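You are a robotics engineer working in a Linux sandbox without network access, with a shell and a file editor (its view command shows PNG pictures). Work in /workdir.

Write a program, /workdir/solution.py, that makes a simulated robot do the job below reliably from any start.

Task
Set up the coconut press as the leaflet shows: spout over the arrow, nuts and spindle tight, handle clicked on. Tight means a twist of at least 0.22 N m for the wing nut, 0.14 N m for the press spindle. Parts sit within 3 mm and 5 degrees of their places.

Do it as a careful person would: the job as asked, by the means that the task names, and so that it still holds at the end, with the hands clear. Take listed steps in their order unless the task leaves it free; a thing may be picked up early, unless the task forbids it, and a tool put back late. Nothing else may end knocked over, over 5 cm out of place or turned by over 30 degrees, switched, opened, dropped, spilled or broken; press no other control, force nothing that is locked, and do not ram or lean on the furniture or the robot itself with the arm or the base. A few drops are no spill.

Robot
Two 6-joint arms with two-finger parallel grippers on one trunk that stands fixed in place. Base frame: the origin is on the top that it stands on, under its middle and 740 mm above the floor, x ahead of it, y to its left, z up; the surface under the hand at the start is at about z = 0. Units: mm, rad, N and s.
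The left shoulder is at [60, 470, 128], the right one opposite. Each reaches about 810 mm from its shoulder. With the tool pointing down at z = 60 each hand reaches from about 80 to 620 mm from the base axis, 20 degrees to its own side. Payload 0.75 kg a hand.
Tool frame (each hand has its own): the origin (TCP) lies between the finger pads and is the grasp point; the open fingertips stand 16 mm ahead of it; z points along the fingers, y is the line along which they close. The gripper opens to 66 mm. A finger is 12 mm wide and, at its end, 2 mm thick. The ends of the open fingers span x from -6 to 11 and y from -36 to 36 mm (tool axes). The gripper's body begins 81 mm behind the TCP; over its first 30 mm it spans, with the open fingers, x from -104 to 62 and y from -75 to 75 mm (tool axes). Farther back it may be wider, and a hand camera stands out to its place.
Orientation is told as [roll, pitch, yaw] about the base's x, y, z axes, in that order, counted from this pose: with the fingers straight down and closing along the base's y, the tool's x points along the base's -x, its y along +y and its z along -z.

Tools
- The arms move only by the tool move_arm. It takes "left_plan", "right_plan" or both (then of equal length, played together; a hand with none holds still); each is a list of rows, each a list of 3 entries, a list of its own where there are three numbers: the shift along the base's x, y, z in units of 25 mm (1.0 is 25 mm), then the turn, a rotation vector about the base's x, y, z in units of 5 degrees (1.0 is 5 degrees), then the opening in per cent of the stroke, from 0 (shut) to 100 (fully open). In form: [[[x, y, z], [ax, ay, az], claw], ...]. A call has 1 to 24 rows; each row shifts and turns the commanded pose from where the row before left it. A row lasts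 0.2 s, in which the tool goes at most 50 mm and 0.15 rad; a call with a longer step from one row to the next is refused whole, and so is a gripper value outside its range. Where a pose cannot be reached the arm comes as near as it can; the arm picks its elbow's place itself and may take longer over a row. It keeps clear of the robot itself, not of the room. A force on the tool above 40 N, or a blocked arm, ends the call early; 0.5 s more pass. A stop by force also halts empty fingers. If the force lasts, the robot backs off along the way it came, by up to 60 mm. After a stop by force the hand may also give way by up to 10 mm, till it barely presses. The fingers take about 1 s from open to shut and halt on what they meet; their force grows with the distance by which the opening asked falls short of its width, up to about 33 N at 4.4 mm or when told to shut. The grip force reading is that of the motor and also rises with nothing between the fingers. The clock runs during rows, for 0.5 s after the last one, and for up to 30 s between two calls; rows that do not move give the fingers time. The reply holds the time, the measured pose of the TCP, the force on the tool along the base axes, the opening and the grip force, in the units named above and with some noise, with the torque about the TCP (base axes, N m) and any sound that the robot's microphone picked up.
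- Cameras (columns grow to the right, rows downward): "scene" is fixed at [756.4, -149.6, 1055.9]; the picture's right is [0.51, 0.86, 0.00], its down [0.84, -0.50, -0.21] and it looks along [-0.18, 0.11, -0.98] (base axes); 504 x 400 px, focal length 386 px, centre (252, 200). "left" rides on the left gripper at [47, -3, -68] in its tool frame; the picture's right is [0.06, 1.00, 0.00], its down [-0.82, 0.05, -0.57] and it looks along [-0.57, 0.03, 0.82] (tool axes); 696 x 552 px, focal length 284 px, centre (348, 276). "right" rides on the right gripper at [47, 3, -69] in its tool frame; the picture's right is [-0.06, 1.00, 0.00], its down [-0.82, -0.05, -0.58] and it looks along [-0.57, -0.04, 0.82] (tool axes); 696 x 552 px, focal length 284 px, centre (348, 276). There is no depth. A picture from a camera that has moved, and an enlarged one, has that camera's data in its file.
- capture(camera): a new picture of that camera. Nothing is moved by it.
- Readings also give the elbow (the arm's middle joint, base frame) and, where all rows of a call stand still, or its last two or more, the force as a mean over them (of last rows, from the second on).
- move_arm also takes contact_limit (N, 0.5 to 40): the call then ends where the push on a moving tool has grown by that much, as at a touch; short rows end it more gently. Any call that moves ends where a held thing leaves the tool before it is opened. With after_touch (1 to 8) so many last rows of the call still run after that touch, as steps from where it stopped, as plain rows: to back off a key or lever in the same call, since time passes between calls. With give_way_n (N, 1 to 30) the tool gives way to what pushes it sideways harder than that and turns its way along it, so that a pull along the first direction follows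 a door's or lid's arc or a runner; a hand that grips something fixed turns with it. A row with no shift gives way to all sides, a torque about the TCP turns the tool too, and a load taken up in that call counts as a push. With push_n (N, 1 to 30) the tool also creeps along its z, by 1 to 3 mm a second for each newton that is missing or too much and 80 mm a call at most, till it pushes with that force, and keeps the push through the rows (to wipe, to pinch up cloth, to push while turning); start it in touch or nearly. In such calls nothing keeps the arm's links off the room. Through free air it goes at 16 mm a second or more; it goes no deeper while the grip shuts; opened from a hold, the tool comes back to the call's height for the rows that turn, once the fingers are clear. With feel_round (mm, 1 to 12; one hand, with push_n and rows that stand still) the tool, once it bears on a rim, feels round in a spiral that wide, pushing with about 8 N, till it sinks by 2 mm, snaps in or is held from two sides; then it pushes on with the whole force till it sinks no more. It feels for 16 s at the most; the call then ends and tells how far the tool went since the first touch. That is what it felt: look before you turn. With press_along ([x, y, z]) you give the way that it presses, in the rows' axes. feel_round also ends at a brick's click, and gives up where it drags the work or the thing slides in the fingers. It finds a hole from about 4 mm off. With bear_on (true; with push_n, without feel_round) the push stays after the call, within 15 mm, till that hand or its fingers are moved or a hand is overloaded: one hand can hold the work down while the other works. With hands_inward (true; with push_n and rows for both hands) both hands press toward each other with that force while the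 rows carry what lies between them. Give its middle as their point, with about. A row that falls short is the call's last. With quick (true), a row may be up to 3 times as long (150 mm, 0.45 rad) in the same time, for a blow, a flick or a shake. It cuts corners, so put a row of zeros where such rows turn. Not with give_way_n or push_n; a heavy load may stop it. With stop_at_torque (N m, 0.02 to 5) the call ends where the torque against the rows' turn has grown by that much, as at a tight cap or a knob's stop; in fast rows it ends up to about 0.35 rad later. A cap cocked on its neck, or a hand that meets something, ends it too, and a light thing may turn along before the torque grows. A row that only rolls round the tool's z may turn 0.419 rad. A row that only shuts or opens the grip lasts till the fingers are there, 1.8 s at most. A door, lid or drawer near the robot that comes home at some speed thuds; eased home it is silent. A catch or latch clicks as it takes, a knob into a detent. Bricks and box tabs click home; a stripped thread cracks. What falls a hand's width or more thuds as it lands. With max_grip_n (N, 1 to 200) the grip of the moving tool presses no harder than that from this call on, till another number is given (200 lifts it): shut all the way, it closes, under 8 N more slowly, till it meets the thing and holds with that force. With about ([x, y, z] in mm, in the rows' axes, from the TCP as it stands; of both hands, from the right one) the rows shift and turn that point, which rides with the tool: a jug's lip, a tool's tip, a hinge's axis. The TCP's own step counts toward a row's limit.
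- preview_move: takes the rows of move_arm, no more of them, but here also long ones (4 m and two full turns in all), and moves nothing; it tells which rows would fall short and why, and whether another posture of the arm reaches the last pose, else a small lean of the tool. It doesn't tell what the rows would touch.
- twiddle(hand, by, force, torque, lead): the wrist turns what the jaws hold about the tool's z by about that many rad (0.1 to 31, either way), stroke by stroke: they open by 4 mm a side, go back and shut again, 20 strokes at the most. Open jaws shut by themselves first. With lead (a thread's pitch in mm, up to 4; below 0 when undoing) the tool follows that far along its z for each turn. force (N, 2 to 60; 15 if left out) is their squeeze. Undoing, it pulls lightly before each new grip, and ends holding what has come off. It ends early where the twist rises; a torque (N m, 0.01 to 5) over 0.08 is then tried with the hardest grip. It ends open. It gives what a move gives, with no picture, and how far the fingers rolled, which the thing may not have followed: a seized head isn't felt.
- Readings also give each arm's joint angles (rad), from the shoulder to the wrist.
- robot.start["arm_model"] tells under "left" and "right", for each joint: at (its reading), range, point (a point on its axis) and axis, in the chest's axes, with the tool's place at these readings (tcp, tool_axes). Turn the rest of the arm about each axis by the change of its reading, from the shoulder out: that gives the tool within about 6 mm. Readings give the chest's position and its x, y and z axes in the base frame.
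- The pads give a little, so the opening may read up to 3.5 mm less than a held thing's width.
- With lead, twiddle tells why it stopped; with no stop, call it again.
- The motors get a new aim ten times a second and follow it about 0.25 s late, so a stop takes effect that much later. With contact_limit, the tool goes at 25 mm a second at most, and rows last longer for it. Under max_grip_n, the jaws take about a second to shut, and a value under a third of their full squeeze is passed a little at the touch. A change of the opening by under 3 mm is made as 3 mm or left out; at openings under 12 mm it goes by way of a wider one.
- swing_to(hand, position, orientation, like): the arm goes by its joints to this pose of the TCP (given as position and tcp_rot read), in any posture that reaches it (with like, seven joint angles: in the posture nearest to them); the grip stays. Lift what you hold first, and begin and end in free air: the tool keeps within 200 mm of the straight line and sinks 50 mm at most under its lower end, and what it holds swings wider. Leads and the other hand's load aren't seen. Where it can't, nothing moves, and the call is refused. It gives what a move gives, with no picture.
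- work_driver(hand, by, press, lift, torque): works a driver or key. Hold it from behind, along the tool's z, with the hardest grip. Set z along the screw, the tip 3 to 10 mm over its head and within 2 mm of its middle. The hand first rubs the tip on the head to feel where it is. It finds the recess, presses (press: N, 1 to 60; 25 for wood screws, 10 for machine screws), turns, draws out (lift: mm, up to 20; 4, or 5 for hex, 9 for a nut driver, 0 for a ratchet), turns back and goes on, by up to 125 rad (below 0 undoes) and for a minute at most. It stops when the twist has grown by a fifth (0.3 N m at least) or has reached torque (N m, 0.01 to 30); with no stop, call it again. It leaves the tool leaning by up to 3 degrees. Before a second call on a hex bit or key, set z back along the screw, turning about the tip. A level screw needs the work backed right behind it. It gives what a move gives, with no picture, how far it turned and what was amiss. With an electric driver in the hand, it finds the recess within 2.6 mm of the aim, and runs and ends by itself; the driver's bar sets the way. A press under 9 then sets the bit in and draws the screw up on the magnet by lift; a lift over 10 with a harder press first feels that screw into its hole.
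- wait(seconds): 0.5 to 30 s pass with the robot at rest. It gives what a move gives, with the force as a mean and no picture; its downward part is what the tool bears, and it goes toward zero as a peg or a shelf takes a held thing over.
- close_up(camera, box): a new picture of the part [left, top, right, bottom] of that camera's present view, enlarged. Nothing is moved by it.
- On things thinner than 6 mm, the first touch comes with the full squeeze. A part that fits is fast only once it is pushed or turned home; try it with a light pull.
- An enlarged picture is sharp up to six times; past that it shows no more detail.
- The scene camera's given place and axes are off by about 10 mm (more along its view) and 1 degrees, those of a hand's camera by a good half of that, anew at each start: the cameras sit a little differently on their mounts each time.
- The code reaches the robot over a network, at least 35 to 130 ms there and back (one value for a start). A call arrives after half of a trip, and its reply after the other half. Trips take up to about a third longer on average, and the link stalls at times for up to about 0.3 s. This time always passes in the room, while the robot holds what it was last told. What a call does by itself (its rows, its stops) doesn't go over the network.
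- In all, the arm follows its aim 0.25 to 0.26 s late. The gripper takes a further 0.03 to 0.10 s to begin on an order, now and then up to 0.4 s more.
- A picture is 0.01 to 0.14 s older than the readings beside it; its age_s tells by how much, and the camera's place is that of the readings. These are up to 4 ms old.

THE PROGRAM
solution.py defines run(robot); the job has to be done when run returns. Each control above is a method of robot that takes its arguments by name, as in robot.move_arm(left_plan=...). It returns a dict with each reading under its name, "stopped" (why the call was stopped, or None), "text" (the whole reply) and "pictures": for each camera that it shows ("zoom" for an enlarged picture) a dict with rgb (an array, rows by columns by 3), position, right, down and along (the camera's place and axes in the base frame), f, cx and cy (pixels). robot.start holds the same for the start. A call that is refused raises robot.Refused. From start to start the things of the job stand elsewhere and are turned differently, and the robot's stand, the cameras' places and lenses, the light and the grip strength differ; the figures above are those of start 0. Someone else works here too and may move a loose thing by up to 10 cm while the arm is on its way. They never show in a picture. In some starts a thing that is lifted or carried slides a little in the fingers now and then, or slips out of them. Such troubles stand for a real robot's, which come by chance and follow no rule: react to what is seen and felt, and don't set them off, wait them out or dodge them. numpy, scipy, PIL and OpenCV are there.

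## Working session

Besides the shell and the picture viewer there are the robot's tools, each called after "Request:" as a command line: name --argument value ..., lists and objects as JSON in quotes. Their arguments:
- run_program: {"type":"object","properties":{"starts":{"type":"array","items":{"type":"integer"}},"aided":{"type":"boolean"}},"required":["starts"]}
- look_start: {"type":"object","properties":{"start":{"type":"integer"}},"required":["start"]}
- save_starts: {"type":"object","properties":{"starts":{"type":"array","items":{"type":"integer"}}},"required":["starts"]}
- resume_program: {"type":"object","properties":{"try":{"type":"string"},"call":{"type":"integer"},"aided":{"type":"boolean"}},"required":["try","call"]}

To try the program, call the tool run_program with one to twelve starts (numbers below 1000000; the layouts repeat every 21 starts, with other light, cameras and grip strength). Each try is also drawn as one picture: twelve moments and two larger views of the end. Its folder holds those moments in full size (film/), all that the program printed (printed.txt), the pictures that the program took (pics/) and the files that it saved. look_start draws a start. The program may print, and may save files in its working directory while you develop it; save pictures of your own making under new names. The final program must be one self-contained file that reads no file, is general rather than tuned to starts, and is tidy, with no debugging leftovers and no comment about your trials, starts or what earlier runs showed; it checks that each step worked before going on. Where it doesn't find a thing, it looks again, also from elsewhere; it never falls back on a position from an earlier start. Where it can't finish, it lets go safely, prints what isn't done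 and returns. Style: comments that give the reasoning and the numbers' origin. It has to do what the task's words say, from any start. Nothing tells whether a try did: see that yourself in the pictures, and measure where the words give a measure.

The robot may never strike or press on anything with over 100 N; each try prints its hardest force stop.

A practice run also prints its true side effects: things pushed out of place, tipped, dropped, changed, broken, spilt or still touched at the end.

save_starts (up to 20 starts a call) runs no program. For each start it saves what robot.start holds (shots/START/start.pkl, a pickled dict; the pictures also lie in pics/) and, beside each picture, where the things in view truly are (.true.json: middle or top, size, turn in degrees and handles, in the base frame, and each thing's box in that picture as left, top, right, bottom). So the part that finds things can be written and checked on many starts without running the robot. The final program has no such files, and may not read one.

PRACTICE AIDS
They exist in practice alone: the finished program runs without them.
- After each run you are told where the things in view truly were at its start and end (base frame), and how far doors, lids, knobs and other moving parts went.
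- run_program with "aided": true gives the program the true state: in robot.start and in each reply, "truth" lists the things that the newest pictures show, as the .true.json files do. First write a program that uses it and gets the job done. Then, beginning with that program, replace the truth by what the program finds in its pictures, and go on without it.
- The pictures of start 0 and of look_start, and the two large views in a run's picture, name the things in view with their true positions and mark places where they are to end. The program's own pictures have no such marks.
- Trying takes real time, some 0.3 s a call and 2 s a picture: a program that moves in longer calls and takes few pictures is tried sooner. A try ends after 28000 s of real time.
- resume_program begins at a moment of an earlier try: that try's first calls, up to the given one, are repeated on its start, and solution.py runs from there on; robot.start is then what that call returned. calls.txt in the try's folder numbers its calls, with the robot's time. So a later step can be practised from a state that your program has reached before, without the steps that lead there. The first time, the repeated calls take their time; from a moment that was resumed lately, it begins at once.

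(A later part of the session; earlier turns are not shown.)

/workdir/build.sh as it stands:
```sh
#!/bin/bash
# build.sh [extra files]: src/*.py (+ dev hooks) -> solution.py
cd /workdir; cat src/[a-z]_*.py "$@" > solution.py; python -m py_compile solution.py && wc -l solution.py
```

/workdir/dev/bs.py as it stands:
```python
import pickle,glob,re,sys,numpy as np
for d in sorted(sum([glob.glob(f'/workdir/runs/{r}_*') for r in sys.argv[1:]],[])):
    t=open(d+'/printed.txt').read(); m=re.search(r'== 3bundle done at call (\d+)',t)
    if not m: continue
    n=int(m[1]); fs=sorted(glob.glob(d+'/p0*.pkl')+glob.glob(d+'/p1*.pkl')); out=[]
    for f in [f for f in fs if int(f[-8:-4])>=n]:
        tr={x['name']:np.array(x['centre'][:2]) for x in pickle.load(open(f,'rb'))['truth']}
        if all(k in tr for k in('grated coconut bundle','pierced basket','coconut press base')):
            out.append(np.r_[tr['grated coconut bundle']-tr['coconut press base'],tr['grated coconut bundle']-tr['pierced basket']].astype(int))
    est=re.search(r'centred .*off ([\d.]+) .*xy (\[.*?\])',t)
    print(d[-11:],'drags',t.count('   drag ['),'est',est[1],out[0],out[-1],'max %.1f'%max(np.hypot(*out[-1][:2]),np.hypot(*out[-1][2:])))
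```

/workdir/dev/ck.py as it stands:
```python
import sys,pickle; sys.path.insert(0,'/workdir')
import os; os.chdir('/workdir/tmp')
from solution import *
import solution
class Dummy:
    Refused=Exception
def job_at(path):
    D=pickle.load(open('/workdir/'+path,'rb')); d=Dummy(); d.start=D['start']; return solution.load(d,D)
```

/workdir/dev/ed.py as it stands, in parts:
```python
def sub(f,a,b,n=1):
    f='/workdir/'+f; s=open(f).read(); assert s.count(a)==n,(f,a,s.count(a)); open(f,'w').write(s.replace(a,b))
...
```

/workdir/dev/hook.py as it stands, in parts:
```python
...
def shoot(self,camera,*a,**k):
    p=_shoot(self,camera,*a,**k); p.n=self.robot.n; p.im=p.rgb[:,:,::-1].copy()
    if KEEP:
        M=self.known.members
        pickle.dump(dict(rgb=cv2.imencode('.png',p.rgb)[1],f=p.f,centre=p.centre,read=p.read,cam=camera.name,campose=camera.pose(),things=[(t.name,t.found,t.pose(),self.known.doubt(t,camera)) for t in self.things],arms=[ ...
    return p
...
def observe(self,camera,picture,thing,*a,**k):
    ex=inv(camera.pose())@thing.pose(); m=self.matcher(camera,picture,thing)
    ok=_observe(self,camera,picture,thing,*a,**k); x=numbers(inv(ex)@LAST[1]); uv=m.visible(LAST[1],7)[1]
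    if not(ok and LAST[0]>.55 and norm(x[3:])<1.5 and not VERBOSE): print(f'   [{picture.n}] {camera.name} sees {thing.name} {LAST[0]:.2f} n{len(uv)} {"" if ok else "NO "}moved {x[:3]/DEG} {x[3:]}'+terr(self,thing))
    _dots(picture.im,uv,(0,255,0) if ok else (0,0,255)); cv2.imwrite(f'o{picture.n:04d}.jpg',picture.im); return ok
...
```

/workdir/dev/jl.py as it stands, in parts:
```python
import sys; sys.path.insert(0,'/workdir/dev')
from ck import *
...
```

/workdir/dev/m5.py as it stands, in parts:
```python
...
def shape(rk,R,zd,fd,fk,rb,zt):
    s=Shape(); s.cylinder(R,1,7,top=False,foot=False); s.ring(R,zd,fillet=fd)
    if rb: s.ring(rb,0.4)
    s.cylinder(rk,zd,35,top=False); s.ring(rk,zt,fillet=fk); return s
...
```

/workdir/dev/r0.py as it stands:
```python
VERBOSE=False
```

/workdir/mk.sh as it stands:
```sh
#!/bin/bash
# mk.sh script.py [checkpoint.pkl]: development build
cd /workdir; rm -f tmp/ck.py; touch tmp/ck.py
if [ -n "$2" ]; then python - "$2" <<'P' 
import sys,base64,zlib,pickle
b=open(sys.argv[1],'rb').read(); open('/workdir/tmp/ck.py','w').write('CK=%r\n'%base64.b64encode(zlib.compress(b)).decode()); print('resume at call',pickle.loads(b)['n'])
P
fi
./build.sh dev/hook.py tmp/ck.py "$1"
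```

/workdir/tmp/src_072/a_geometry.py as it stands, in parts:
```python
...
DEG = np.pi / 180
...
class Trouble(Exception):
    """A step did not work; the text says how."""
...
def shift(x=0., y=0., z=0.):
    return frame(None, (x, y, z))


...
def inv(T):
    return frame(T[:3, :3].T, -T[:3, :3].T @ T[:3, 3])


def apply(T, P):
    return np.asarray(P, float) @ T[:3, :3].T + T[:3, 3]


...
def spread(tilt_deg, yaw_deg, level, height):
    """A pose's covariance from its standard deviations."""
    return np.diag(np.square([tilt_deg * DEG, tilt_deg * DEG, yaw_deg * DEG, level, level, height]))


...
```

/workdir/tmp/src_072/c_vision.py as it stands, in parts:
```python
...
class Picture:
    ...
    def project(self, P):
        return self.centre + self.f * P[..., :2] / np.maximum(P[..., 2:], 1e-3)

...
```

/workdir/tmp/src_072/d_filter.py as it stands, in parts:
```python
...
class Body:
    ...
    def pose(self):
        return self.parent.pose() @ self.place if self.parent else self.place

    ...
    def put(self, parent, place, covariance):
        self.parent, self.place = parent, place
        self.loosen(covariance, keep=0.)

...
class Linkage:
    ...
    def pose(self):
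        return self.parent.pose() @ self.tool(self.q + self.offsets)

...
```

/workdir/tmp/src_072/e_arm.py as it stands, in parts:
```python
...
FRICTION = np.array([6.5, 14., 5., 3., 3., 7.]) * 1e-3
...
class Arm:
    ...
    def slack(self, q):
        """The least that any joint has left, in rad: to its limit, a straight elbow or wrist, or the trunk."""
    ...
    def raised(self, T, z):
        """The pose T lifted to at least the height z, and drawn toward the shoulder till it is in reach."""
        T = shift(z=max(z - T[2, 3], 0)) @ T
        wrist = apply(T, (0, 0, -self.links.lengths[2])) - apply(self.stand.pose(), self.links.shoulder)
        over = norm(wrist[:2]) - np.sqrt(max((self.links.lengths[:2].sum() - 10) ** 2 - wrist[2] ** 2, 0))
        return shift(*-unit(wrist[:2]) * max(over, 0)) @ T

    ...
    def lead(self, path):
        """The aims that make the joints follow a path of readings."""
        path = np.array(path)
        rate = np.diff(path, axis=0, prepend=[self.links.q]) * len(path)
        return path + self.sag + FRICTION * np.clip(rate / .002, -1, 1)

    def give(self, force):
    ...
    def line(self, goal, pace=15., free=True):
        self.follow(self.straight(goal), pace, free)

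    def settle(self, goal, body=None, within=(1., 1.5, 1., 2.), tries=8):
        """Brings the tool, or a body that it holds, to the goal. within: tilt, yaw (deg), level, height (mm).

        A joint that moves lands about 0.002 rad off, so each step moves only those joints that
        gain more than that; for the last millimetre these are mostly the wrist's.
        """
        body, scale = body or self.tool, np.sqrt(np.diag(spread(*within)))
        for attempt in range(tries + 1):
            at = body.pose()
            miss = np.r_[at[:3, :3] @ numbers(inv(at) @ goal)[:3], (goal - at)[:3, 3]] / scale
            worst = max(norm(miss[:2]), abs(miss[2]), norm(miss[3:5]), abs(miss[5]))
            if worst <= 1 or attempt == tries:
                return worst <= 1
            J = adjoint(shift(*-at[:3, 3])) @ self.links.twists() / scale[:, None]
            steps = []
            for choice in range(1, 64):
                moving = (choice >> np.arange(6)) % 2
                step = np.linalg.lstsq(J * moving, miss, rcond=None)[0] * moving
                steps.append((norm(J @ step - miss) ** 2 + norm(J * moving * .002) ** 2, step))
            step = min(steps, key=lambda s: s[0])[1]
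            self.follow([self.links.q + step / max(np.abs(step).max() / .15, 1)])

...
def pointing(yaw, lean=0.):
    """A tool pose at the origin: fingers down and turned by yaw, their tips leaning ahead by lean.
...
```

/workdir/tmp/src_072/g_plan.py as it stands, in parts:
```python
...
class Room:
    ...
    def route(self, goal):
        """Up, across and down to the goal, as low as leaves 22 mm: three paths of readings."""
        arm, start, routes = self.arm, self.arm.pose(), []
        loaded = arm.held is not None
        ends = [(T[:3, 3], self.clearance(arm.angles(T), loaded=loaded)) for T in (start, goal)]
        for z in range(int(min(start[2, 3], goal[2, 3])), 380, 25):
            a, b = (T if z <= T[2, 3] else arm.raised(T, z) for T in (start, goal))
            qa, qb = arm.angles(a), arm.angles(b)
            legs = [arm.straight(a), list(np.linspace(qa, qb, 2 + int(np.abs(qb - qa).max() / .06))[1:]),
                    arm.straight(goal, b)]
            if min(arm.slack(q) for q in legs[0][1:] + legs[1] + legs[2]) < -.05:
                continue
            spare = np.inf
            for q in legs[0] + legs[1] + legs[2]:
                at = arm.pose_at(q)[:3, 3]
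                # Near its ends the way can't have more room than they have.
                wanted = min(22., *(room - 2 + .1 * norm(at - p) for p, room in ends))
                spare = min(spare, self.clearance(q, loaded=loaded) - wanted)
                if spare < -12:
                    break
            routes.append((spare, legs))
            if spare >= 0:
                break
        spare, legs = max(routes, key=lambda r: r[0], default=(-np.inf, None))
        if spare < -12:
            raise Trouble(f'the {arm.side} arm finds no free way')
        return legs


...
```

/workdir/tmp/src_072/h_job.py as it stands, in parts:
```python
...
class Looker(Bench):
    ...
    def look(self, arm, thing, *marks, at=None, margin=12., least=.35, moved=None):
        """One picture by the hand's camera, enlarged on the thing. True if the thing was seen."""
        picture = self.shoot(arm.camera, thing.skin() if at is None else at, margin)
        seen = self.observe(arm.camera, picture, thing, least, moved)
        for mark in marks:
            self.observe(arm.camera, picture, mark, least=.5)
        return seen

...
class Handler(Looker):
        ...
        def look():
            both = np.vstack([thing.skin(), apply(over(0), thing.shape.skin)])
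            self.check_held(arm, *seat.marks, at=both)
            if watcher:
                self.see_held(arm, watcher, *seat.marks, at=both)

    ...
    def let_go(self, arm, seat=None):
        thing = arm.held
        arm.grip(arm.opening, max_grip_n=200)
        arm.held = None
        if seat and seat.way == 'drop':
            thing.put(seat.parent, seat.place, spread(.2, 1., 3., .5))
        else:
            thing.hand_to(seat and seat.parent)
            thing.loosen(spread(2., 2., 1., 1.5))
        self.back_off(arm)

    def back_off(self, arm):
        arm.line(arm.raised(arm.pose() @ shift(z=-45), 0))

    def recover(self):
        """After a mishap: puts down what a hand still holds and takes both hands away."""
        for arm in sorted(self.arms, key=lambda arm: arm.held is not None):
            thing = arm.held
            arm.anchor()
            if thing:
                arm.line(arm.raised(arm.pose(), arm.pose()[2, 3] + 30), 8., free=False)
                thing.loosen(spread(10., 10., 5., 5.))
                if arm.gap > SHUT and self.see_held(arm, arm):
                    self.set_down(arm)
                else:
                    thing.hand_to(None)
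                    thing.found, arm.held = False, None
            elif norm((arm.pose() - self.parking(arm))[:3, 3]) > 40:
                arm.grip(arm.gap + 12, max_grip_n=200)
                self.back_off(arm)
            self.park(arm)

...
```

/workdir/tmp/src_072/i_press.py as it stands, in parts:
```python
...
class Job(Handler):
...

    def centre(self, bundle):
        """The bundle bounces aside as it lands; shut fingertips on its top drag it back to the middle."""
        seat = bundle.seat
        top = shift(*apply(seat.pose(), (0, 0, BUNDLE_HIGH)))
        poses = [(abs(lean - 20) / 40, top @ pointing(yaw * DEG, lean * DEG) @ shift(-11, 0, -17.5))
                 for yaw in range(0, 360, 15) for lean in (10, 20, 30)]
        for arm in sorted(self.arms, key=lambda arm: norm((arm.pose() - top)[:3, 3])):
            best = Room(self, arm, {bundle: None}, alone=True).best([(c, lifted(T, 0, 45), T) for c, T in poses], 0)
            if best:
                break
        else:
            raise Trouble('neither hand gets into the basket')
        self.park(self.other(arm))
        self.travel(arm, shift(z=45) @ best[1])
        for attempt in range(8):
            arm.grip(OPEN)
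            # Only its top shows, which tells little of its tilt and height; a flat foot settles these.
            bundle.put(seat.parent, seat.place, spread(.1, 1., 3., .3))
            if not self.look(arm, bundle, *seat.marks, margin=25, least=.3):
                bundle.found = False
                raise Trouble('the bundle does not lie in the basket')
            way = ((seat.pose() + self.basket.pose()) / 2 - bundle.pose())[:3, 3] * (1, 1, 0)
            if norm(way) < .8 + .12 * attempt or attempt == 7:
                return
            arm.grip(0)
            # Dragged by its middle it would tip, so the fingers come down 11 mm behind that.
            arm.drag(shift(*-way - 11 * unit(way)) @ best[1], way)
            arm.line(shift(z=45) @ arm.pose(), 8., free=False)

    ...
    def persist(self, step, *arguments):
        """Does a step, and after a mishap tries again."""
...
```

```bash
cd /workdir && sed -n 1,84p src/d_filter.py; cat > tmp/e.py <<'E'
import sys; sys.path.insert(0,'/workdir/dev')
from ed import *
sub('src/i_press.py','''    def centre(self, bundle):
''','''    def see_in_basket(self, camera, bundle):
        """Shadows on the bundle's top mimic its outline, but the true one is darker than the wall behind it.

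        That outline is the far side of its shoulder, 27 mm out and 51 mm up as measured in close-ups.
        """
        seat = bundle.seat
        picture = self.shoot(camera, apply(seat.pose(), bundle.shape.skin), 25)
        for mark in seat.marks:
            self.observe(camera, picture, mark, least=.5)
        eye = inv(seat.pose()) @ camera.pose()
        turns = np.arctan2(eye[1, 3], eye[0, 3]) + np.arange(70, 291, 2) * DEG
        outward = np.c_[np.cos(turns), np.sin(turns), 0 * turns]
        steps = np.arange(-7, 7, .25)  # it has 5 mm of play, and the basket 2
        places = np.array([(x, y, 51) for x in steps for y in steps if np.hypot(x, y) < 7])
        grey = cv2.GaussianBlur(picture.log.mean(2), (0, 0), 1.)
        rings = [picture.project(apply(inv(eye), places[:, None] + r * outward)) for r in (26.5, 27.5)]
        inside, outside = (cv2.remap(grey, uv.astype(np.float32), None, cv2.INTER_LINEAR) for uv in rings)
        x, y, _ = places[np.clip(outside - inside, 0, .15).sum(1).argmax()]
        # Only its top shows, which tells little of its tilt and height; a flat foot settles these.
        bundle.put(seat.parent, seat.place @ shift(x, y), spread(.1, 1., .5, .3))
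        if not self.observe(camera, picture, bundle, least=.3):
            bundle.found = False
            raise Trouble('the bundle does not lie in the basket')

    def centre(self, bundle):
''')
sub('src/i_press.py','''            # Only its top shows, which tells little of its tilt and height; a flat foot settles these.
            bundle.put(seat.parent, seat.place, spread(.1, 1., 3., .3))
            if not self.look(arm, bundle, *seat.marks, margin=25, least=.3):
                bundle.found = False
                raise Trouble('the bundle does not lie in the basket')
''','''            self.see_in_basket(arm.camera, bundle)
''')
sub('src/e_arm.py','''        """The aims that make the joints follow a path of readings."""
        path = np.array(path)
        rate = np.diff(path, axis=0, prepend=[self.links.q]) * len(path)
        return path + self.sag + FRICTION * np.clip(rate / .002, -1, 1)
''','''        """The aims that make the joints follow a path of readings, each as far as its range goes."""
        path, (low, high) = np.array(path), self.links.limits.T
        rate = np.diff(path, axis=0, prepend=[self.links.q]) * len(path)
        return np.clip(path + self.sag + FRICTION * np.clip(rate / .002, -1, 1), low + .03, high - .03)
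''')
sub('src/g_plan.py','''            routes.append((spare, legs))
            if spare >= 0:
                break
        spare, legs = max(routes, key=lambda r: r[0], default=(-np.inf, None))
        if spare < -12:
            raise Trouble(f'the {arm.side} arm finds no free way')
        return legs
''','''            else:
                routes.append((min(spare, 0) - z / 50, legs))  # a millimetre of room is worth a 50 mm climb
                if spare >= 0:
                    break
        if not routes:
            raise Trouble(f'the {arm.side} arm finds no free way')
        return max(routes, key=lambda route: route[0])[1]
''')
sub('src/h_job.py','''    def back_off(self, arm):
        arm.line(arm.raised(arm.pose() @ shift(z=-45), 0))

''','')
sub('src/e_arm.py','''    def settle(self, goal,''','''    def withdraw(self, goal=None, **options):
        """Goes toward the goal, else 45 mm back along the fingers; as far as the arm reaches is far enough."""
        try:
            self.line(self.raised(self.pose() @ shift(z=-45) if goal is None else goal, 0), **options)
        except Trouble:
            if self.stopped != 'out of reach':
                raise

    def settle(self, goal,''')
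sub('src/h_job.py',"arm.line(arm.raised(arm.pose(), arm.pose()[2, 3] + 30), 8., free=False)","arm.withdraw(shift(z=30) @ arm.pose(), pace=8., free=False)")
E
python tmp/e.py && sed -i 's/self\.back_off(arm)/arm.withdraw()/' src/*.py && grep -n "withdraw\|back_off" src/*.py dev/hook.py; sed -n 46,72p src/g_plan.py
```

```text
# ---------------------------------------------------------------- what is known

class Filter:
    """A Kalman filter over six numbers for each member. The members form a tree of frames."""

    def __init__(self):
        self.members, self.covariance = [], np.zeros((0, 0))

    def add(self, member, covariance):
        self.members.append(member)
        self.covariance = np.pad(self.covariance, (0, 6))
        slot = slice(len(self.covariance) - 6, len(self.covariance))
        self.covariance[slot, slot] = covariance
        return slot

    def rates(self, body, viewer=None):
        """How the body moves against the viewer, in its own frame, per change of the state."""
        J = np.zeros((6, len(self.covariance)))
        for member, sign in ((body, 1), (viewer, -1)):
            while member:
                J[:, member.slot] += sign * member.twists()
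                member = member.parent
        return adjoint(inv(body.pose())) @ J

    def doubt(self, body, viewer=None):
        J = self.rates(body, viewer)
        return J @ self.covariance @ J.T

    def update(self, body, viewer, seen, information):
        """Takes in that the body was seen at this pose in the viewer's frame."""
        done = np.zeros(len(self.covariance))
        for _ in range(3):  # errors of several degrees are not linear enough for one round
            J = self.rates(body, viewer)
            miss = numbers(inv(body.pose()) @ (viewer.pose() if viewer else np.eye(4)) @ seen) + J @ done
            gain = self.covariance @ J.T @ np.linalg.solve(np.eye(6) + information @ J @ self.covariance @ J.T,
                                                           information)
            for member in self.members:
                member.nudge((gain @ miss - done)[member.slot])
            done = gain @ miss
        self.covariance -= gain @ J @ self.covariance
        self.covariance = (self.covariance + self.covariance.T) / 2


class Body:
    """A frame at an uncertain place in its parent's frame."""

    def __init__(self, known, parent, place, covariance):
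        self.known, self.parent, self.place = known, parent, place
        self.slot = known.add(self, covariance)

    def pose(self):
        return self.parent.pose() @ self.place if self.parent else self.place

    def twists(self):
        return adjoint(self.pose())

    def nudge(self, x):
        self.place = self.place @ motion(x)

    def move(self, M):
        """Moves the body by M, given in its own frame."""
        change = np.eye(len(self.known.covariance))
        change[self.slot, self.slot] = adjoint(inv(M))
        self.known.covariance = change @ self.known.covariance @ change.T
        self.place = self.place @ M

    def loosen(self, covariance, keep=1.):
        """Keeps that share of what is known about the place and adds new doubt."""
        self.known.covariance[self.slot] *= keep
        self.known.covariance[:, self.slot] *= keep
        self.known.covariance[self.slot, self.slot] += covariance

    def put(self, parent, place, covariance):
        self.parent, self.place = parent, place
        self.loosen(covariance, keep=0.)

    def hand_to(self, parent):
        """From now on the body moves with another parent."""
        change = np.eye(len(self.known.covariance))
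        change[self.slot] = self.known.rates(self, parent)
        self.known.covariance = change @ self.known.covariance @ change.T
        self.parent, self.place = parent, inv(parent.pose()) @ self.pose() if parent else self.pose()


src/e_arm.py:158:    def withdraw(self, goal=None, **options):
src/h_job.py:354:        arm.withdraw()
src/h_job.py:362:                arm.withdraw(shift(z=30) @ arm.pose(), pace=8., free=False)
src/h_job.py:371:                arm.withdraw()
src/i_press.py:259:                    return arm.withdraw()
src/i_press.py:286:            arm.withdraw()

    def route(self, goal):
        """Up, across and down to the goal, as low as leaves 22 mm: three paths of readings."""
        arm, start, routes = self.arm, self.arm.pose(), []
        loaded = arm.held is not None
        ends = [(T[:3, 3], self.clearance(arm.angles(T), loaded=loaded)) for T in (start, goal)]
        for z in range(int(min(start[2, 3], goal[2, 3])), 380, 25):
            a, b = (T if z <= T[2, 3] else arm.raised(T, z) for T in (start, goal))
            qa, qb = arm.angles(a), arm.angles(b)
            legs = [arm.straight(a), list(np.linspace(qa, qb, 2 + int(np.abs(qb - qa).max() / .06))[1:]),
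                    arm.straight(goal, b)]
            if min(arm.slack(q) for q in legs[0][1:] + legs[1] + legs[2]) < -.05:
                continue
            spare = np.inf
            for q in legs[0] + legs[1] + legs[2]:
                at = arm.pose_at(q)[:3, 3]
                # Near its ends the way can't have more room than they have.
                wanted = min(22., *(room - 2 + .1 * norm(at - p) for p, room in ends))
                spare = min(spare, self.clearance(q, loaded=loaded) - wanted)
                if spare < -12:
                    break
            else:
                routes.append((min(spare, 0) - z / 50, legs))  # a millimetre of room is worth a 50 mm climb
                if spare >= 0:
                    break
        if not routes:
            raise Trouble(f'the {arm.side} arm finds no free way')
```

```bash
cd /workdir && cat > tmp/e.py <<'E'
import sys; sys.path.insert(0,'/workdir/dev')
from ed import *
sub('src/g_plan.py',"range(int(min(start[2, 3], goal[2, 3])), 380, 25)","range(int(min(start[2, 3], goal[2, 3], 370)), 380, 25)")
sub('src/g_plan.py',"legs[2]) < -.05:","legs[2]) < min(arm.slack(arm.links.q), 0) - .05:")
E
python tmp/e.py; awk 'length>120' src/*.py; cat > dev/r24.py <<'E'
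def script(job):
    job.persist(job.survey)
    for arm in job.arms: job.persist(job.calibrate,arm)
    np.set_printoptions(precision=2); print(job.left.links.limits)
    for arm,s in((job.left,1),(job.right,-1)):
        for T in(shift(271,136*s,420)@pointing(0),shift(620,100*s,330)@pointing(0),shift(170,470*s,150)@pointing(0),shift(520,400*s,330)@pointing(0,75*DEG),shift(300,450*s,260)@pointing(np.pi)):
            try: arm.line(T)
            except (Trouble,job.robot.Refused) as e: print('T',e)
            print(arm.side,arm.pose()[:3,3],arm.links.q,arm.slack(arm.links.q))
            job.persist(job.recover); print('  ->',arm.pose()[:3,3])
E
./mk.sh dev/r24.py
```

```text
2391 solution.py
```

Request:
run_program --starts '[209]' --aided true

```text
start 209: the program ran to its end; ended at 287 s after 122 calls; force stops 0; side effects: none; picture: runs/077_start209/film.png
truly, at the start (base frame, mm): coconut press base middle [528.0, 74.0, 80.0], turned 89.0 degrees; drip pan middle [657.0, -171.0, 23.0], turned 115.0 degrees; pierced basket middle [437.0, -335.0, 45.0], turned 147.0 degrees; grated coconut bundle middle [445.0, -175.0, 38.0], turned 90.0 degrees; pressing plate middle [611.0, -353.0, 28.0], turned -13.0 degrees; cross beam middle [631.0, 313.0, 41.0], turned 89.0 degrees; wing nut middle [550.0, 250.0, 40.0], turned 89.0 degrees; wing nut middle [551.0, 325.0, 40.0], turned 89.0 degrees; press spindle middle [473.0, 396.0, 49.0], turned 89.0 degrees; red press handle middle [451.0, 287.0, 37.0], turned 89.0 degrees; coconut press leaflet middle [174.0, 28.0, 133.0], turned 93.0 degrees; press parts board middle [530.0, -235.0, 5.0], turned 90.0 degrees; press parts rack middle [532.0, 335.0, 15.0], turned 89.0 degrees
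truly, at the end (base frame, mm): coconut press base middle [528.0, 74.0, 80.0], turned 89.0 degrees; drip pan middle [657.0, -171.0, 23.0], turned 115.0 degrees; pierced basket middle [437.0, -335.0, 45.0], turned 147.0 degrees; grated coconut bundle middle [445.0, -175.0, 38.0], turned 90.0 degrees; pressing plate middle [611.0, -353.0, 28.0], turned -13.0 degrees; cross beam middle [631.0, 313.0, 41.0], turned 89.0 degrees; wing nut middle [550.0, 250.0, 40.0], turned 89.0 degrees; wing nut middle [551.0, 325.0, 40.0], turned 89.0 degrees; press spindle middle [473.0, 396.0, 49.0], turned 89.0 degrees; red press handle middle [451.0, 287.0, 37.0], turned 89.0 degrees; press parts rack middle [532.0, 335.0, 15.0], turned 89.0 degrees; press parts board middle [530.0, -235.0, 5.0], turned 90.0 degrees
```

```bash
cd /workdir && grep -v " sees " runs/077_start209/printed.txt | cut -c1-200 | grep -v '^ *$'
```

```text
[[-3.05  3.05]
 [-1.62  1.42]
 [-0.16  2.91]
 [-3.05  3.05]
 [-1.83  2.2 ]
 [-3.05  3.05]]
left [294.62  92.15 403.91] [-1.    0.62  0.13 -0.04  2.1  -1.05] -0.06561392146556627
[45] recover
  -> [302.14 500.48 257.01]
left [496.58 180.47 236.4 ] [-0.57  0.97  0.13 -0.04  2.05 -0.62] -0.07302097766205073
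[53] recover
  -> [302.13 499.48 258.26]
left [170.14 470.21 152.82] [ 0.03 -0.71  2.32 -0.04  1.51 -0.02] 0.5079089612549484
[60] recover
  -> [299.39 500.05 257.2 ]
left [521.76 399.19 332.84] [-0.24 -0.08  1.82  1.16  0.28 -1.3 ] 0.025121042872507438
[66] recover
  -> [296.61 498.48 262.94]
left [304.02 450.35 257.62] [-0.06 -0.19  1.67 -0.04  1.67  3.02] 0.03275490611509291
[74] recover
  -> [300.72 500.81 258.5 ]
right [ 291.69 -101.13  405.91] [ 1.04  0.64  0.1  -0.05  2.11  1.02] -0.09547551050037212
[84] recover
  -> [ 302.47 -500.57  257.49]
right [ 495.05 -185.08  231.71] [ 0.61  1.02  0.07 -0.05  2.07  0.59] -0.13255997829943894
[92] recover
  -> [ 301.23 -500.46  258.81]
right [ 170.33 -469.32  153.71] [ 0.05 -0.69  2.29 -0.05  1.5   0.03] 0.5307251436382141
[99] recover
  -> [ 298.26 -500.99  258.88]
right [ 522.31 -399.81  329.65] [ 0.29 -0.05  1.8  -1.27  0.27  1.29] 0.024901055249303583
[106] recover
  -> [ 297.98 -499.79  263.6 ]
right [ 303.63 -451.95  257.83] [ 0.12 -0.18  1.65 -0.06  1.66 -3.02] 0.035718246441014845
[114] recover
  -> [ 301.23 -500.25  256.65]
```

```bash
cd /workdir; ./mk.sh dev/r0.py; cat summ2.sh; df -h . | tail -1
```

```text
2382 solution.py
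#!/bin/bash
# only the unusual
for d in runs/$1_*; do echo "=== $d"; grep -E "ALL DONE|Mishap|Trouble|Error|heard: [^s]|STOPPED.*(force|left the)|OUT OF|find |-> False|tighten.*/3[0-9]\.[0-9] " $d/printed.txt | sed -E 's/; the commanded.*//; s/ +/ /g' | cut -c1-170; done
/dev/vda        252G   21G   61G  26% /
```

Request:
run_program --starts '[206,209,1032,211,212,213,214,215,216,217,218,219]' --aided true

```text
start 206: the program ran to its end; ended at 1244 s after 838 calls; force stops 0; side effects: none; picture: runs/078_start206/film.png
truly, at the start (base frame, mm): coconut press base middle [513.0, 69.0, 80.0], turned 95.0 degrees; drip pan middle [662.0, -174.0, 23.0], turned 104.0 degrees; pierced basket middle [420.0, -343.0, 45.0], turned 87.0 degrees; grated coconut bundle middle [510.0, -338.0, 38.0], turned -42.0 degrees; pressing plate middle [619.0, -348.0, 28.0], turned 43.0 degrees; cross beam middle [658.0, 334.0, 41.0], turned 91.0 degrees; wing nut middle [578.0, 268.0, 40.0], turned 91.0 degrees; wing nut middle [577.0, 343.0, 40.0], turned 91.0 degrees; press spindle middle [497.0, 412.0, 49.0], turned 91.0 degrees; red press handle middle [478.0, 302.0, 37.0], turned 91.0 degrees; coconut press leaflet middle [202.0, 80.0, 133.0], turned 91.0 degrees; press parts board middle [543.0, -245.0, 5.0], turned 88.0 degrees; press parts rack middle [557.0, 353.0, 15.0], turned 91.0 degrees
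truly, at the end (base frame, mm): coconut press base middle [371.0, 30.0, 80.0], turned 91.0 degrees; drip pan middle [385.0, 31.0, 31.0], turned 90.0 degrees; pierced basket middle [371.0, 30.0, 57.0], turned -167.0 degrees; grated coconut bundle middle [371.0, 30.0, 50.0], turned -41.0 degrees; pressing plate middle [371.0, 30.0, 95.0], turned 69.0 degrees; cross beam middle [372.0, 31.0, 145.0], turned 91.0 degrees; wing nut middle [370.0, 102.0, 162.0], turned 15.0 degrees; wing nut middle [372.0, -42.0, 162.0], turned 21.0 degrees; press spindle middle [372.0, 31.0, 158.0], turned 32.0 degrees; red press handle middle [372.0, 31.0, 196.0], turned 122.0 degrees; press parts rack middle [557.0, 353.0, 15.0], turned 91.0 degrees; press parts board middle [543.0, -245.0, 5.0], turned 88.0 degrees

start 209: the program ran to its end; ended at 1190 s after 820 calls; force stops 0; side effects: none; picture: runs/078_start209/film.png
truly, at the start (base frame, mm): coconut press base middle [528.0, 74.0, 80.0], turned 89.0 degrees; drip pan middle [657.0, -171.0, 23.0], turned 115.0 degrees; pierced basket middle [437.0, -335.0, 45.0], turned 147.0 degrees; grated coconut bundle middle [445.0, -175.0, 38.0], turned 90.0 degrees; pressing plate middle [611.0, -353.0, 28.0], turned -13.0 degrees; cross beam middle [631.0, 313.0, 41.0], turned 89.0 degrees; wing nut middle [550.0, 250.0, 40.0], turned 89.0 degrees; wing nut middle [551.0, 325.0, 40.0], turned 89.0 degrees; press spindle middle [473.0, 396.0, 49.0], turned 89.0 degrees; red press handle middle [451.0, 287.0, 37.0], turned 89.0 degrees; coconut press leaflet middle [174.0, 28.0, 133.0], turned 93.0 degrees; press parts board middle [530.0, -235.0, 5.0], turned 90.0 degrees; press parts rack middle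 [532.0, 335.0, 15.0], turned 89.0 degrees
truly, at the end (base frame, mm): coconut press base middle [340.0, 27.0, 80.0], turned 93.0 degrees; drip pan middle [354.0, 28.0, 31.0], turned 95.0 degrees; pierced basket middle [340.0, 27.0, 57.0], turned -106.0 degrees; grated coconut bundle middle [340.0, 28.0, 50.0], turned 91.0 degrees; pressing plate middle [340.0, 26.0, 95.0], turned 49.0 degrees; cross beam middle [339.0, 28.0, 145.0], turned 93.0 degrees; wing nut middle [336.0, 99.0, 162.0], turned 19.0 degrees; wing nut middle [343.0, -45.0, 162.0], turned 17.0 degrees; press spindle middle [339.0, 28.0, 158.0], turned 7.0 degrees; red press handle middle [339.0, 28.0, 196.0], turned 97.0 degrees; press parts rack middle [532.0, 335.0, 15.0], turned 89.0 degrees; press parts board middle [530.0, -235.0, 5.0], turned 90.0 degrees

start 1032: the program ran to its end; ended at 1250 s after 789 calls; force stops 0; side effects: none; picture: runs/078_start1032/film.png
truly, at the start (base frame, mm): coconut press base middle [524.0, -23.0, 80.0], turned 100.0 degrees; drip pan middle [593.0, -272.0, 23.0], turned -27.0 degrees; pierced basket middle [394.0, -362.0, 45.0], turned 81.0 degrees; grated coconut bundle middle [412.0, -460.0, 38.0], turned 73.0 degrees; pressing plate middle [546.0, -423.0, 28.0], turned 4.0 degrees; cross beam middle [647.0, 223.0, 41.0], turned 92.0 degrees; wing nut middle [570.0, 155.0, 40.0], turned 92.0 degrees; wing nut middle [567.0, 230.0, 40.0], turned 92.0 degrees; press spindle middle [485.0, 297.0, 49.0], turned 92.0 degrees; red press handle middle [469.0, 186.0, 37.0], turned 92.0 degrees; coconut press leaflet middle [210.0, -19.0, 133.0], turned 88.0 degrees; press parts rack middle [547.0, 239.0, 15.0], turned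 92.0 degrees; press parts board middle [530.0, -335.0, 5.0], turned 90.0 degrees
truly, at the end (base frame, mm): coconut press base middle [378.0, -29.0, 80.0], turned 89.0 degrees; drip pan middle [394.0, -29.0, 31.0], turned 88.0 degrees; pierced basket middle [379.0, -28.0, 57.0], turned 123.0 degrees; grated coconut bundle middle [379.0, -29.0, 50.0], turned 103.0 degrees; pressing plate middle [378.0, -29.0, 95.0], turned 49.0 degrees; cross beam middle [377.0, -29.0, 145.0], turned 89.0 degrees; wing nut middle [380.0, 43.0, 162.0], turned 31.0 degrees; wing nut middle [376.0, -101.0, 162.0], turned 1.0 degrees; press spindle middle [377.0, -29.0, 158.0], turned 0.0 degrees; red press handle middle [377.0, -29.0, 196.0], turned 90.0 degrees; press parts board middle [530.0, -335.0, 5.0], turned 90.0 degrees; press parts rack middle [547.0, 239.0, 15.0], turned 92.0 degrees

start 211: the program ran to its end; ended at 1193 s after 764 calls; force stops 0; side effects: none; picture: runs/078_start211/film.png
truly, at the start (base frame, mm): coconut press base middle [530.0, 59.0, 80.0], turned 88.0 degrees; drip pan middle [599.0, -180.0, 23.0], turned 90.0 degrees; pierced basket middle [399.0, -335.0, 45.0], turned -38.0 degrees; grated coconut bundle middle [646.0, -292.0, 38.0], turned 78.0 degrees; pressing plate middle [527.0, -306.0, 28.0], turned 15.0 degrees; cross beam middle [656.0, 329.0, 41.0], turned 92.0 degrees; press spindle middle [493.0, 404.0, 49.0], turned 92.0 degrees; red press handle middle [477.0, 293.0, 37.0], turned 92.0 degrees
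truly, at the end (base frame, mm): coconut press base middle [350.0, 33.0, 80.0], turned 89.0 degrees; drip pan middle [364.0, 33.0, 31.0], turned 88.0 degrees; pierced basket middle [350.0, 33.0, 57.0], turned 68.0 degrees; grated coconut bundle middle [350.0, 32.0, 50.0], turned 125.0 degrees; pressing plate middle [350.0, 34.0, 95.0], turned -49.0 degrees; cross beam middle [350.0, 34.0, 145.0], turned 88.0 degrees; wing nut middle [351.0, 105.0, 162.0], turned 32.0 degrees; wing nut middle [348.0, -39.0, 162.0], turned -13.0 degrees; press spindle middle [350.0, 34.0, 158.0], turned 28.0 degrees; red press handle middle [350.0, 34.0, 196.0], turned 118.0 degrees; press parts rack middle [555.0, 346.0, 15.0], turned 92.0 degrees; press parts board middle [530.0, -235.0, 5.0], turned 90.0 degrees

start 212: the program ran to its end; ended at 1369 s after 897 calls; force stops 0; side effects: none; picture: runs/078_start212/film.png
truly, at the start (base frame, mm): coconut press base middle [511.0, 13.0, 80.0], turned 89.0 degrees; drip pan middle [574.0, -207.0, 23.0], turned -103.0 degrees; pierced basket middle [416.0, -317.0, 45.0], turned 13.0 degrees; grated coconut bundle middle [552.0, -352.0, 38.0], turned 175.0 degrees; pressing plate middle [639.0, -368.0, 28.0], turned -70.0 degrees; cross beam middle [630.0, 260.0, 41.0], turned 87.0 degrees; wing nut middle [548.0, 199.0, 40.0], turned 87.0 degrees; wing nut middle [551.0, 274.0, 40.0], turned 87.0 degrees; press spindle middle [474.0, 347.0, 49.0], turned 87.0 degrees; red press handle middle [449.0, 238.0, 37.0], turned 87.0 degrees
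truly, at the end (base frame, mm): coconut press base middle [349.0, 27.0, 80.0], turned 91.0 degrees; drip pan middle [364.0, 28.0, 31.0], turned 94.0 degrees; pierced basket middle [350.0, 26.0, 57.0], turned 119.0 degrees; grated coconut bundle middle [350.0, 27.0, 50.0], turned -142.0 degrees; pressing plate middle [349.0, 26.0, 95.0], turned -9.0 degrees; cross beam middle [350.0, 27.0, 145.0], turned 90.0 degrees; wing nut middle [348.0, 99.0, 162.0], turned 37.0 degrees; wing nut middle [351.0, -45.0, 162.0], turned 3.0 degrees; press spindle middle [350.0, 27.0, 158.0], turned 27.0 degrees; red press handle middle [350.0, 27.0, 196.0], turned 117.0 degrees; press parts rack middle [531.0, 285.0, 15.0], turned 87.0 degrees; press parts board middle [530.0, -285.0, 5.0], turned 90.0 degrees

start 213: the program ran to its end; ended at 1171 s after 788 calls; force stops 0; side effects: none; picture: runs/078_start213/film.png
truly, at the start (base frame, mm): coconut press base middle [524.0, -23.0, 80.0], turned 100.0 degrees; drip pan middle [593.0, -272.0, 23.0], turned -27.0 degrees; pierced basket middle [394.0, -362.0, 45.0], turned 81.0 degrees; grated coconut bundle middle [412.0, -460.0, 38.0], turned 73.0 degrees; pressing plate middle [546.0, -423.0, 28.0], turned 4.0 degrees; cross beam middle [647.0, 223.0, 41.0], turned 92.0 degrees; wing nut middle [570.0, 155.0, 40.0], turned 92.0 degrees; wing nut middle [567.0, 230.0, 40.0], turned 92.0 degrees; press spindle middle [485.0, 297.0, 49.0], turned 92.0 degrees; red press handle middle [469.0, 186.0, 37.0], turned 92.0 degrees; coconut press leaflet middle [210.0, -19.0, 133.0], turned 88.0 degrees; press parts rack middle [547.0, 239.0, 15.0], turned 92.0 degrees; press parts board middle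 [530.0, -335.0, 5.0], turned 90.0 degrees
truly, at the end (base frame, mm): coconut press base middle [380.0, -26.0, 80.0], turned 86.0 degrees; drip pan middle [394.0, -26.0, 31.0], turned 86.0 degrees; pierced basket middle [380.0, -25.0, 57.0], turned 136.0 degrees; grated coconut bundle middle [380.0, -26.0, 50.0], turned 175.0 degrees; pressing plate middle [379.0, -26.0, 95.0], turned 43.0 degrees; cross beam middle [380.0, -25.0, 145.0], turned 86.0 degrees; wing nut middle [384.0, 46.0, 162.0], turned 30.0 degrees; wing nut middle [375.0, -97.0, 162.0], turned -1.0 degrees; press spindle middle [380.0, -25.0, 158.0], turned 9.0 degrees; red press handle middle [380.0, -25.0, 196.0], turned 99.0 degrees; press parts board middle [530.0, -335.0, 5.0], turned 90.0 degrees; press parts rack middle [546.0, 239.0, 15.0], turned 92.0 degrees

start 214: the program ran to its end; ended at 1217 s after 789 calls; force stops 0; side effects: none; picture: runs/078_start214/film.png
truly, at the start (base frame, mm): coconut press base middle [534.0, 71.0, 80.0], turned 87.0 degrees; drip pan middle [618.0, -213.0, 23.0], turned 85.0 degrees; pierced basket middle [443.0, -345.0, 45.0], turned 11.0 degrees; grated coconut bundle middle [464.0, -194.0, 38.0], turned 85.0 degrees; pressing plate middle [562.0, -313.0, 28.0], turned -23.0 degrees; cross beam middle [659.0, 327.0, 41.0], turned 88.0 degrees; wing nut middle [576.0, 265.0, 40.0], turned 88.0 degrees; wing nut middle [579.0, 340.0, 40.0], turned 88.0 degrees; press spindle middle [502.0, 413.0, 49.0], turned 88.0 degrees; red press handle middle [478.0, 304.0, 37.0], turned 88.0 degrees; coconut press leaflet middle [190.0, 70.0, 133.0], turned 83.0 degrees; press parts board middle [543.0, -262.0, 5.0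], turned 85.0 degrees
truly, at the end (base frame, mm): coconut press base middle [358.0, 29.0, 80.0], turned 85.0 degrees; drip pan middle [372.0, 28.0, 31.0], turned 85.0 degrees; pierced basket middle [358.0, 29.0, 57.0], turned 113.0 degrees; pressing plate middle [358.0, 28.0, 95.0], turned 29.0 degrees; cross beam middle [358.0, 29.0, 145.0], turned 84.0 degrees; wing nut middle [364.0, 101.0, 162.0], turned 28.0 degrees; wing nut middle [352.0, -43.0, 162.0], turned -80.0 degrees; press spindle middle [358.0, 29.0, 158.0], turned 67.0 degrees; red press handle middle [358.0, 29.0, 196.0], turned 158.0 degrees; press parts rack middle [560.0, 351.0, 15.0], turned 88.0 degrees; press parts board middle [543.0, -262.0, 5.0], turned 85.0 degrees

start 215: the program ran to its end; ended at 1197 s after 819 calls; force stops 0; side effects: none; picture: runs/078_start215/film.png
truly, at the start (base frame, mm): coconut press base middle [536.0, 78.0, 80.0], turned 95.0 degrees; drip pan middle [633.0, -144.0, 23.0], turned -174.0 degrees; pierced basket middle [407.0, -336.0, 45.0], turned -143.0 degrees; grated coconut bundle middle [445.0, -175.0, 38.0], turned 90.0 degrees; pressing plate middle [554.0, -341.0, 28.0], turned -13.0 degrees; cross beam middle [653.0, 341.0, 41.0], turned 97.0 degrees; wing nut middle [581.0, 267.0, 40.0], turned 97.0 degrees; wing nut middle [573.0, 342.0, 40.0], turned 97.0 degrees; press spindle middle [485.0, 402.0, 49.0], turned 97.0 degrees; red press handle middle [478.0, 290.0, 37.0], turned 97.0 degrees; coconut press leaflet middle [188.0, 51.0, 133.0], turned 87.0 degrees; press parts board middle [530.0, -235.0, 5.0], turned 90.0 degrees
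truly, at the end (base frame, mm): coconut press base middle [357.0, 31.0, 80.0], turned 86.0 degrees; drip pan middle [372.0, 31.0, 31.0], turned 88.0 degrees; pierced basket middle [357.0, 31.0, 57.0], turned -41.0 degrees; grated coconut bundle middle [357.0, 32.0, 50.0], turned 144.0 degrees; pressing plate middle [359.0, 32.0, 95.0], turned 41.0 degrees; cross beam middle [357.0, 32.0, 145.0], turned 85.0 degrees; wing nut middle [362.0, 103.0, 162.0], turned 32.0 degrees; wing nut middle [352.0, -40.0, 162.0], turned 14.0 degrees; press spindle middle [357.0, 32.0, 158.0], turned 8.0 degrees; red press handle middle [357.0, 32.0, 196.0], turned 98.0 degrees; press parts rack middle [552.0, 349.0, 15.0], turned 97.0 degrees; press parts board middle [530.0, -235.0, 5.0], turned 90.0 degrees

start 216: the program ran to its end; ended at 1216 s after 803 calls; force stops 0; side effects: none; picture: runs/078_start216/film.png
truly, at the start (base frame, mm): coconut press base middle [509.0, 63.0, 80.0], turned 87.0 degrees; drip pan middle [613.0, -209.0, 23.0], turned 16.0 degrees; pierced basket middle [399.0, -360.0, 42.0], turned -67.0 degrees; grated coconut bundle middle [445.0, -175.0, 38.0], turned 90.0 degrees; pressing plate middle [612.0, -352.0, 28.0], turned 146.0 degrees; cross beam middle [659.0, 319.0, 41.0], turned 90.0 degrees; wing nut middle [579.0, 254.0, 40.0], turned 90.0 degrees; wing nut middle [579.0, 329.0, 40.0], turned 90.0 degrees; press spindle middle [498.0, 398.0, 49.0], turned 90.0 degrees; red press handle middle [479.0, 288.0, 37.0], turned 90.0 degrees; coconut press leaflet middle [192.0, 21.0, 133.0], turned 89.0 degrees; press parts board middle [530.0, -235.0, 5.0], turned 90.0 degrees
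truly, at the end (base frame, mm): coconut press base middle [360.0, 23.0, 80.0], turned 89.0 degrees; drip pan middle [374.0, 23.0, 31.0], turned 89.0 degrees; pierced basket middle [360.0, 23.0, 57.0], turned -51.0 degrees; pressing plate middle [360.0, 23.0, 95.0], turned -171.0 degrees; cross beam middle [360.0, 23.0, 145.0], turned 89.0 degrees; wing nut middle [361.0, 95.0, 162.0], turned 33.0 degrees; wing nut middle [359.0, -49.0, 162.0], turned 18.0 degrees; press spindle middle [360.0, 23.0, 158.0], turned 28.0 degrees; red press handle middle [360.0, 23.0, 196.0], turned 118.0 degrees; press parts rack middle [559.0, 339.0, 15.0], turned 90.0 degrees; press parts board middle [530.0, -235.0, 5.0], turned 90.0 degrees

start 217: the program ran to its end; ended at 1205 s after 825 calls; force stops 0; side effects: none; picture: runs/078_start217/film.png
truly, at the start (base frame, mm): coconut press base middle [535.0, 72.0, 80.0], turned 89.0 degrees; drip pan middle [628.0, -186.0, 23.0], turned 34.0 degrees; pierced basket middle [479.0, -275.0, 45.0], turned -79.0 degrees; grated coconut bundle middle [454.0, -183.0, 38.0], turned 90.0 degrees; pressing plate middle [588.0, -340.0, 28.0], turned 140.0 degrees; cross beam middle [636.0, 310.0, 41.0], turned 89.0 degrees; wing nut middle [555.0, 247.0, 40.0], turned 89.0 degrees; wing nut middle [557.0, 322.0, 40.0], turned 89.0 degrees; press spindle middle [478.0, 394.0, 49.0], turned 89.0 degrees; red press handle middle [456.0, 285.0, 37.0], turned 89.0 degrees; coconut press leaflet middle [182.0, 39.0, 133.0], turned 96.0 degrees; press parts board middle [540.0, -243.0, 5.0], turned 90.0 degrees
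truly, at the end (base frame, mm): coconut press base middle [356.0, 27.0, 80.0], turned 97.0 degrees; drip pan middle [371.0, 30.0, 31.0], turned 98.0 degrees; pierced basket middle [356.0, 28.0, 57.0], turned 6.0 degrees; pressing plate middle [356.0, 28.0, 95.0], turned 120.0 degrees; cross beam middle [355.0, 28.0, 145.0], turned 97.0 degrees; wing nut middle [365.0, -44.0, 162.0], turned 19.0 degrees; wing nut middle [347.0, 99.0, 162.0], turned 26.0 degrees; press spindle middle [355.0, 28.0, 158.0], turned -9.0 degrees; red press handle middle [355.0, 28.0, 196.0], turned 171.0 degrees; press parts rack middle [537.0, 333.0, 15.0], turned 89.0 degrees; press parts board middle [540.0, -243.0, 5.0], turned 90.0 degrees

start 218: the program ran to its end; ended at 1122 s after 743 calls; force stops 0; side effects: none; picture: runs/078_start218/film.png
truly, at the start (base frame, mm): coconut press base middle [500.0, 50.0, 80.0], turned 90.0 degrees; drip pan middle [649.0, -197.0, 23.0], turned 74.0 degrees; pierced basket middle [417.0, -351.0, 45.0], turned 168.0 degrees; grated coconut bundle middle [633.0, -21.0, 28.0], turned 126.0 degrees; pressing plate middle [579.0, -349.0, 28.0], turned -84.0 degrees; cross beam middle [641.0, 335.0, 41.0], turned 99.0 degrees; wing nut middle [572.0, 259.0, 40.0], turned 99.0 degrees; wing nut middle [560.0, 333.0, 40.0], turned 99.0 degrees; press spindle middle [470.0, 390.0, 49.0], turned 99.0 degrees; red press handle middle [467.0, 278.0, 37.0], turned 99.0 degrees; coconut press leaflet middle [173.0, 88.0, 133.0], turned 87.0 degrees; press parts board middle [532.0, -239.0, 5.0], turned 91.0 degrees
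truly, at the end (base frame, mm): coconut press base middle [342.0, 26.0, 80.0], turned 87.0 degrees; drip pan middle [356.0, 25.0, 31.0], turned 88.0 degrees; pierced basket middle [342.0, 26.0, 57.0], turned -89.0 degrees; grated coconut bundle middle [341.0, 27.0, 50.0], turned 79.0 degrees; pressing plate middle [343.0, 27.0, 95.0], turned -43.0 degrees; cross beam middle [342.0, 27.0, 145.0], turned 88.0 degrees; wing nut middle [345.0, 98.0, 162.0], turned 29.0 degrees; wing nut middle [339.0, -46.0, 162.0], turned 14.0 degrees; press spindle middle [342.0, 27.0, 158.0], turned -18.0 degrees; red press handle middle [342.0, 27.0, 196.0], turned 162.0 degrees; press parts rack middle [538.0, 340.0, 15.0], turned 99.0 degrees; press parts board middle [532.0, -239.0, 5.0], turned 91.0 degrees

start 219: the program ran to its end; ended at 1282 s after 835 calls; force stops 0; side effects: none; picture: runs/078_start219/film.png
truly, at the start (base frame, mm): coconut press base middle [506.0, 76.0, 80.0], turned 88.0 degrees; drip pan middle [653.0, -348.0, 23.0], turned 16.0 degrees; pierced basket middle [518.0, -332.0, 45.0], turned -175.0 degrees; grated coconut bundle middle [563.0, -150.0, 38.0], turned 39.0 degrees; pressing plate middle [368.0, -304.0, 24.0], turned -102.0 degrees; cross beam middle [646.0, 321.0, 41.0], turned 93.0 degrees; wing nut middle [570.0, 251.0, 40.0], turned 93.0 degrees; wing nut middle [566.0, 326.0, 40.0], turned 93.0 degrees; press spindle middle [482.0, 392.0, 49.0], turned 93.0 degrees; red press handle middle [468.0, 281.0, 37.0], turned 93.0 degrees; coconut press leaflet middle [186.0, 83.0, 133.0], turned 91.0 degrees; press parts board middle [537.0, -251.0, 5.0], turned 88.0 degrees
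truly, at the end (base frame, mm): coconut press base middle [356.0, 24.0, 80.0], turned 91.0 degrees; drip pan middle [371.0, 25.0, 31.0], turned 91.0 degrees; pierced basket middle [356.0, 24.0, 57.0], turned -98.0 degrees; grated coconut bundle middle [356.0, 23.0, 50.0], turned 70.0 degrees; pressing plate middle [357.0, 25.0, 95.0], turned 139.0 degrees; cross beam middle [356.0, 25.0, 145.0], turned 91.0 degrees; wing nut middle [358.0, -48.0, 162.0], turned -29.0 degrees; wing nut middle [355.0, 96.0, 162.0], turned 22.0 degrees; press spindle middle [356.0, 25.0, 158.0], turned 32.0 degrees; red press handle middle [356.0, 25.0, 196.0], turned 122.0 degrees; press parts rack middle [545.0, 336.0, 15.0], turned 93.0 degrees; press parts board middle [537.0, -251.0, 5.0], turned 88.0 degrees
```

```bash
cd /workdir && ./summ2.sh 078 | cut -c1-220; python dev/bs.py 078
```

```text
=== runs/078_start1032
 [416] tighten drag 0.08: 0.06/23.6 0.04/23.6 0.05/23.6 0.05/23.6 0.09/23.6 0.06/24.0 0.11/24.0 0.25/24.8 0.29/24.8 0.09/24.0 [430] STOPPED stopped in row 1 (right hand):
ALL DONE
=== runs/078_start206
Mishap: the plate is not where it was.
[285] find plate
ALL DONE
=== runs/078_start209
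ALL DONE
=== runs/078_start211
ALL DONE
=== runs/078_start212
 [365] STOPPED stopped in row 8 (left hand): the held thing left the tool
Mishap: the left arm was stopped in row 8 (left hand): the held thing left the tool
[371] find beam
Mishap: the handle is not where it was.
[841] find handle
ALL DONE
=== runs/078_start213
ALL DONE
=== runs/078_start214
ALL DONE
=== runs/078_start215
ALL DONE
=== runs/078_start216
ALL DONE
=== runs/078_start217
ALL DONE
=== runs/078_start218
ALL DONE
=== runs/078_start219
 [161] STOPPED stopped in row 6 (right hand): the held thing left the tool
Mishap: the right arm was stopped in row 6 (right hand): the held thing left the tool
[167] find bundle
Mishap: the beam is not where it was.
[316] find beam
ALL DONE
8_start1032 drags 3 est 0.7 [1 0 0 0] [ 1  0  0 -1] max 1.0
78_start206 drags 4 est 0.4 [0 0 0 0] [0 0 0 0] max 0.0
78_start209 drags 3 est 1.2 [0 1 0 0] [0 1 0 1] max 1.0
78_start211 drags 3 est 0.9 [ 0 -1  0 -1] [ 0 -1  0 -1] max 1.0
78_start212 drags 3 est 0.4 [1 0 0 0] [1 0 0 1] max 1.0
78_start213 drags 2 est 0.4 [0 0 1 0] [ 0  0  0 -1] max 1.0
78_start214 drags 1 est 1.0 [-1  1  0  0] [-1  0 -1  0] max 1.0
78_start215 drags 2 est 0.3 [0 1 0 2] [0 1 0 1] max 1.0
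78_start216 drags 4 est 0.5 [0 0 0 0] [0 0 0 0] max 0.0
78_start217 drags 2 est 1.3 [ 0 -1  0 -1] [ 0 -1  0 -2] max 2.0
78_start218 drags 2 est 1.3 [-1  1  0  1] [-1  1 -1  1] max 1.4
78_start219 drags 3 est 1.0 [ 0 -1  0 -1] [ 0 -1  0 -1] max 1.0
```

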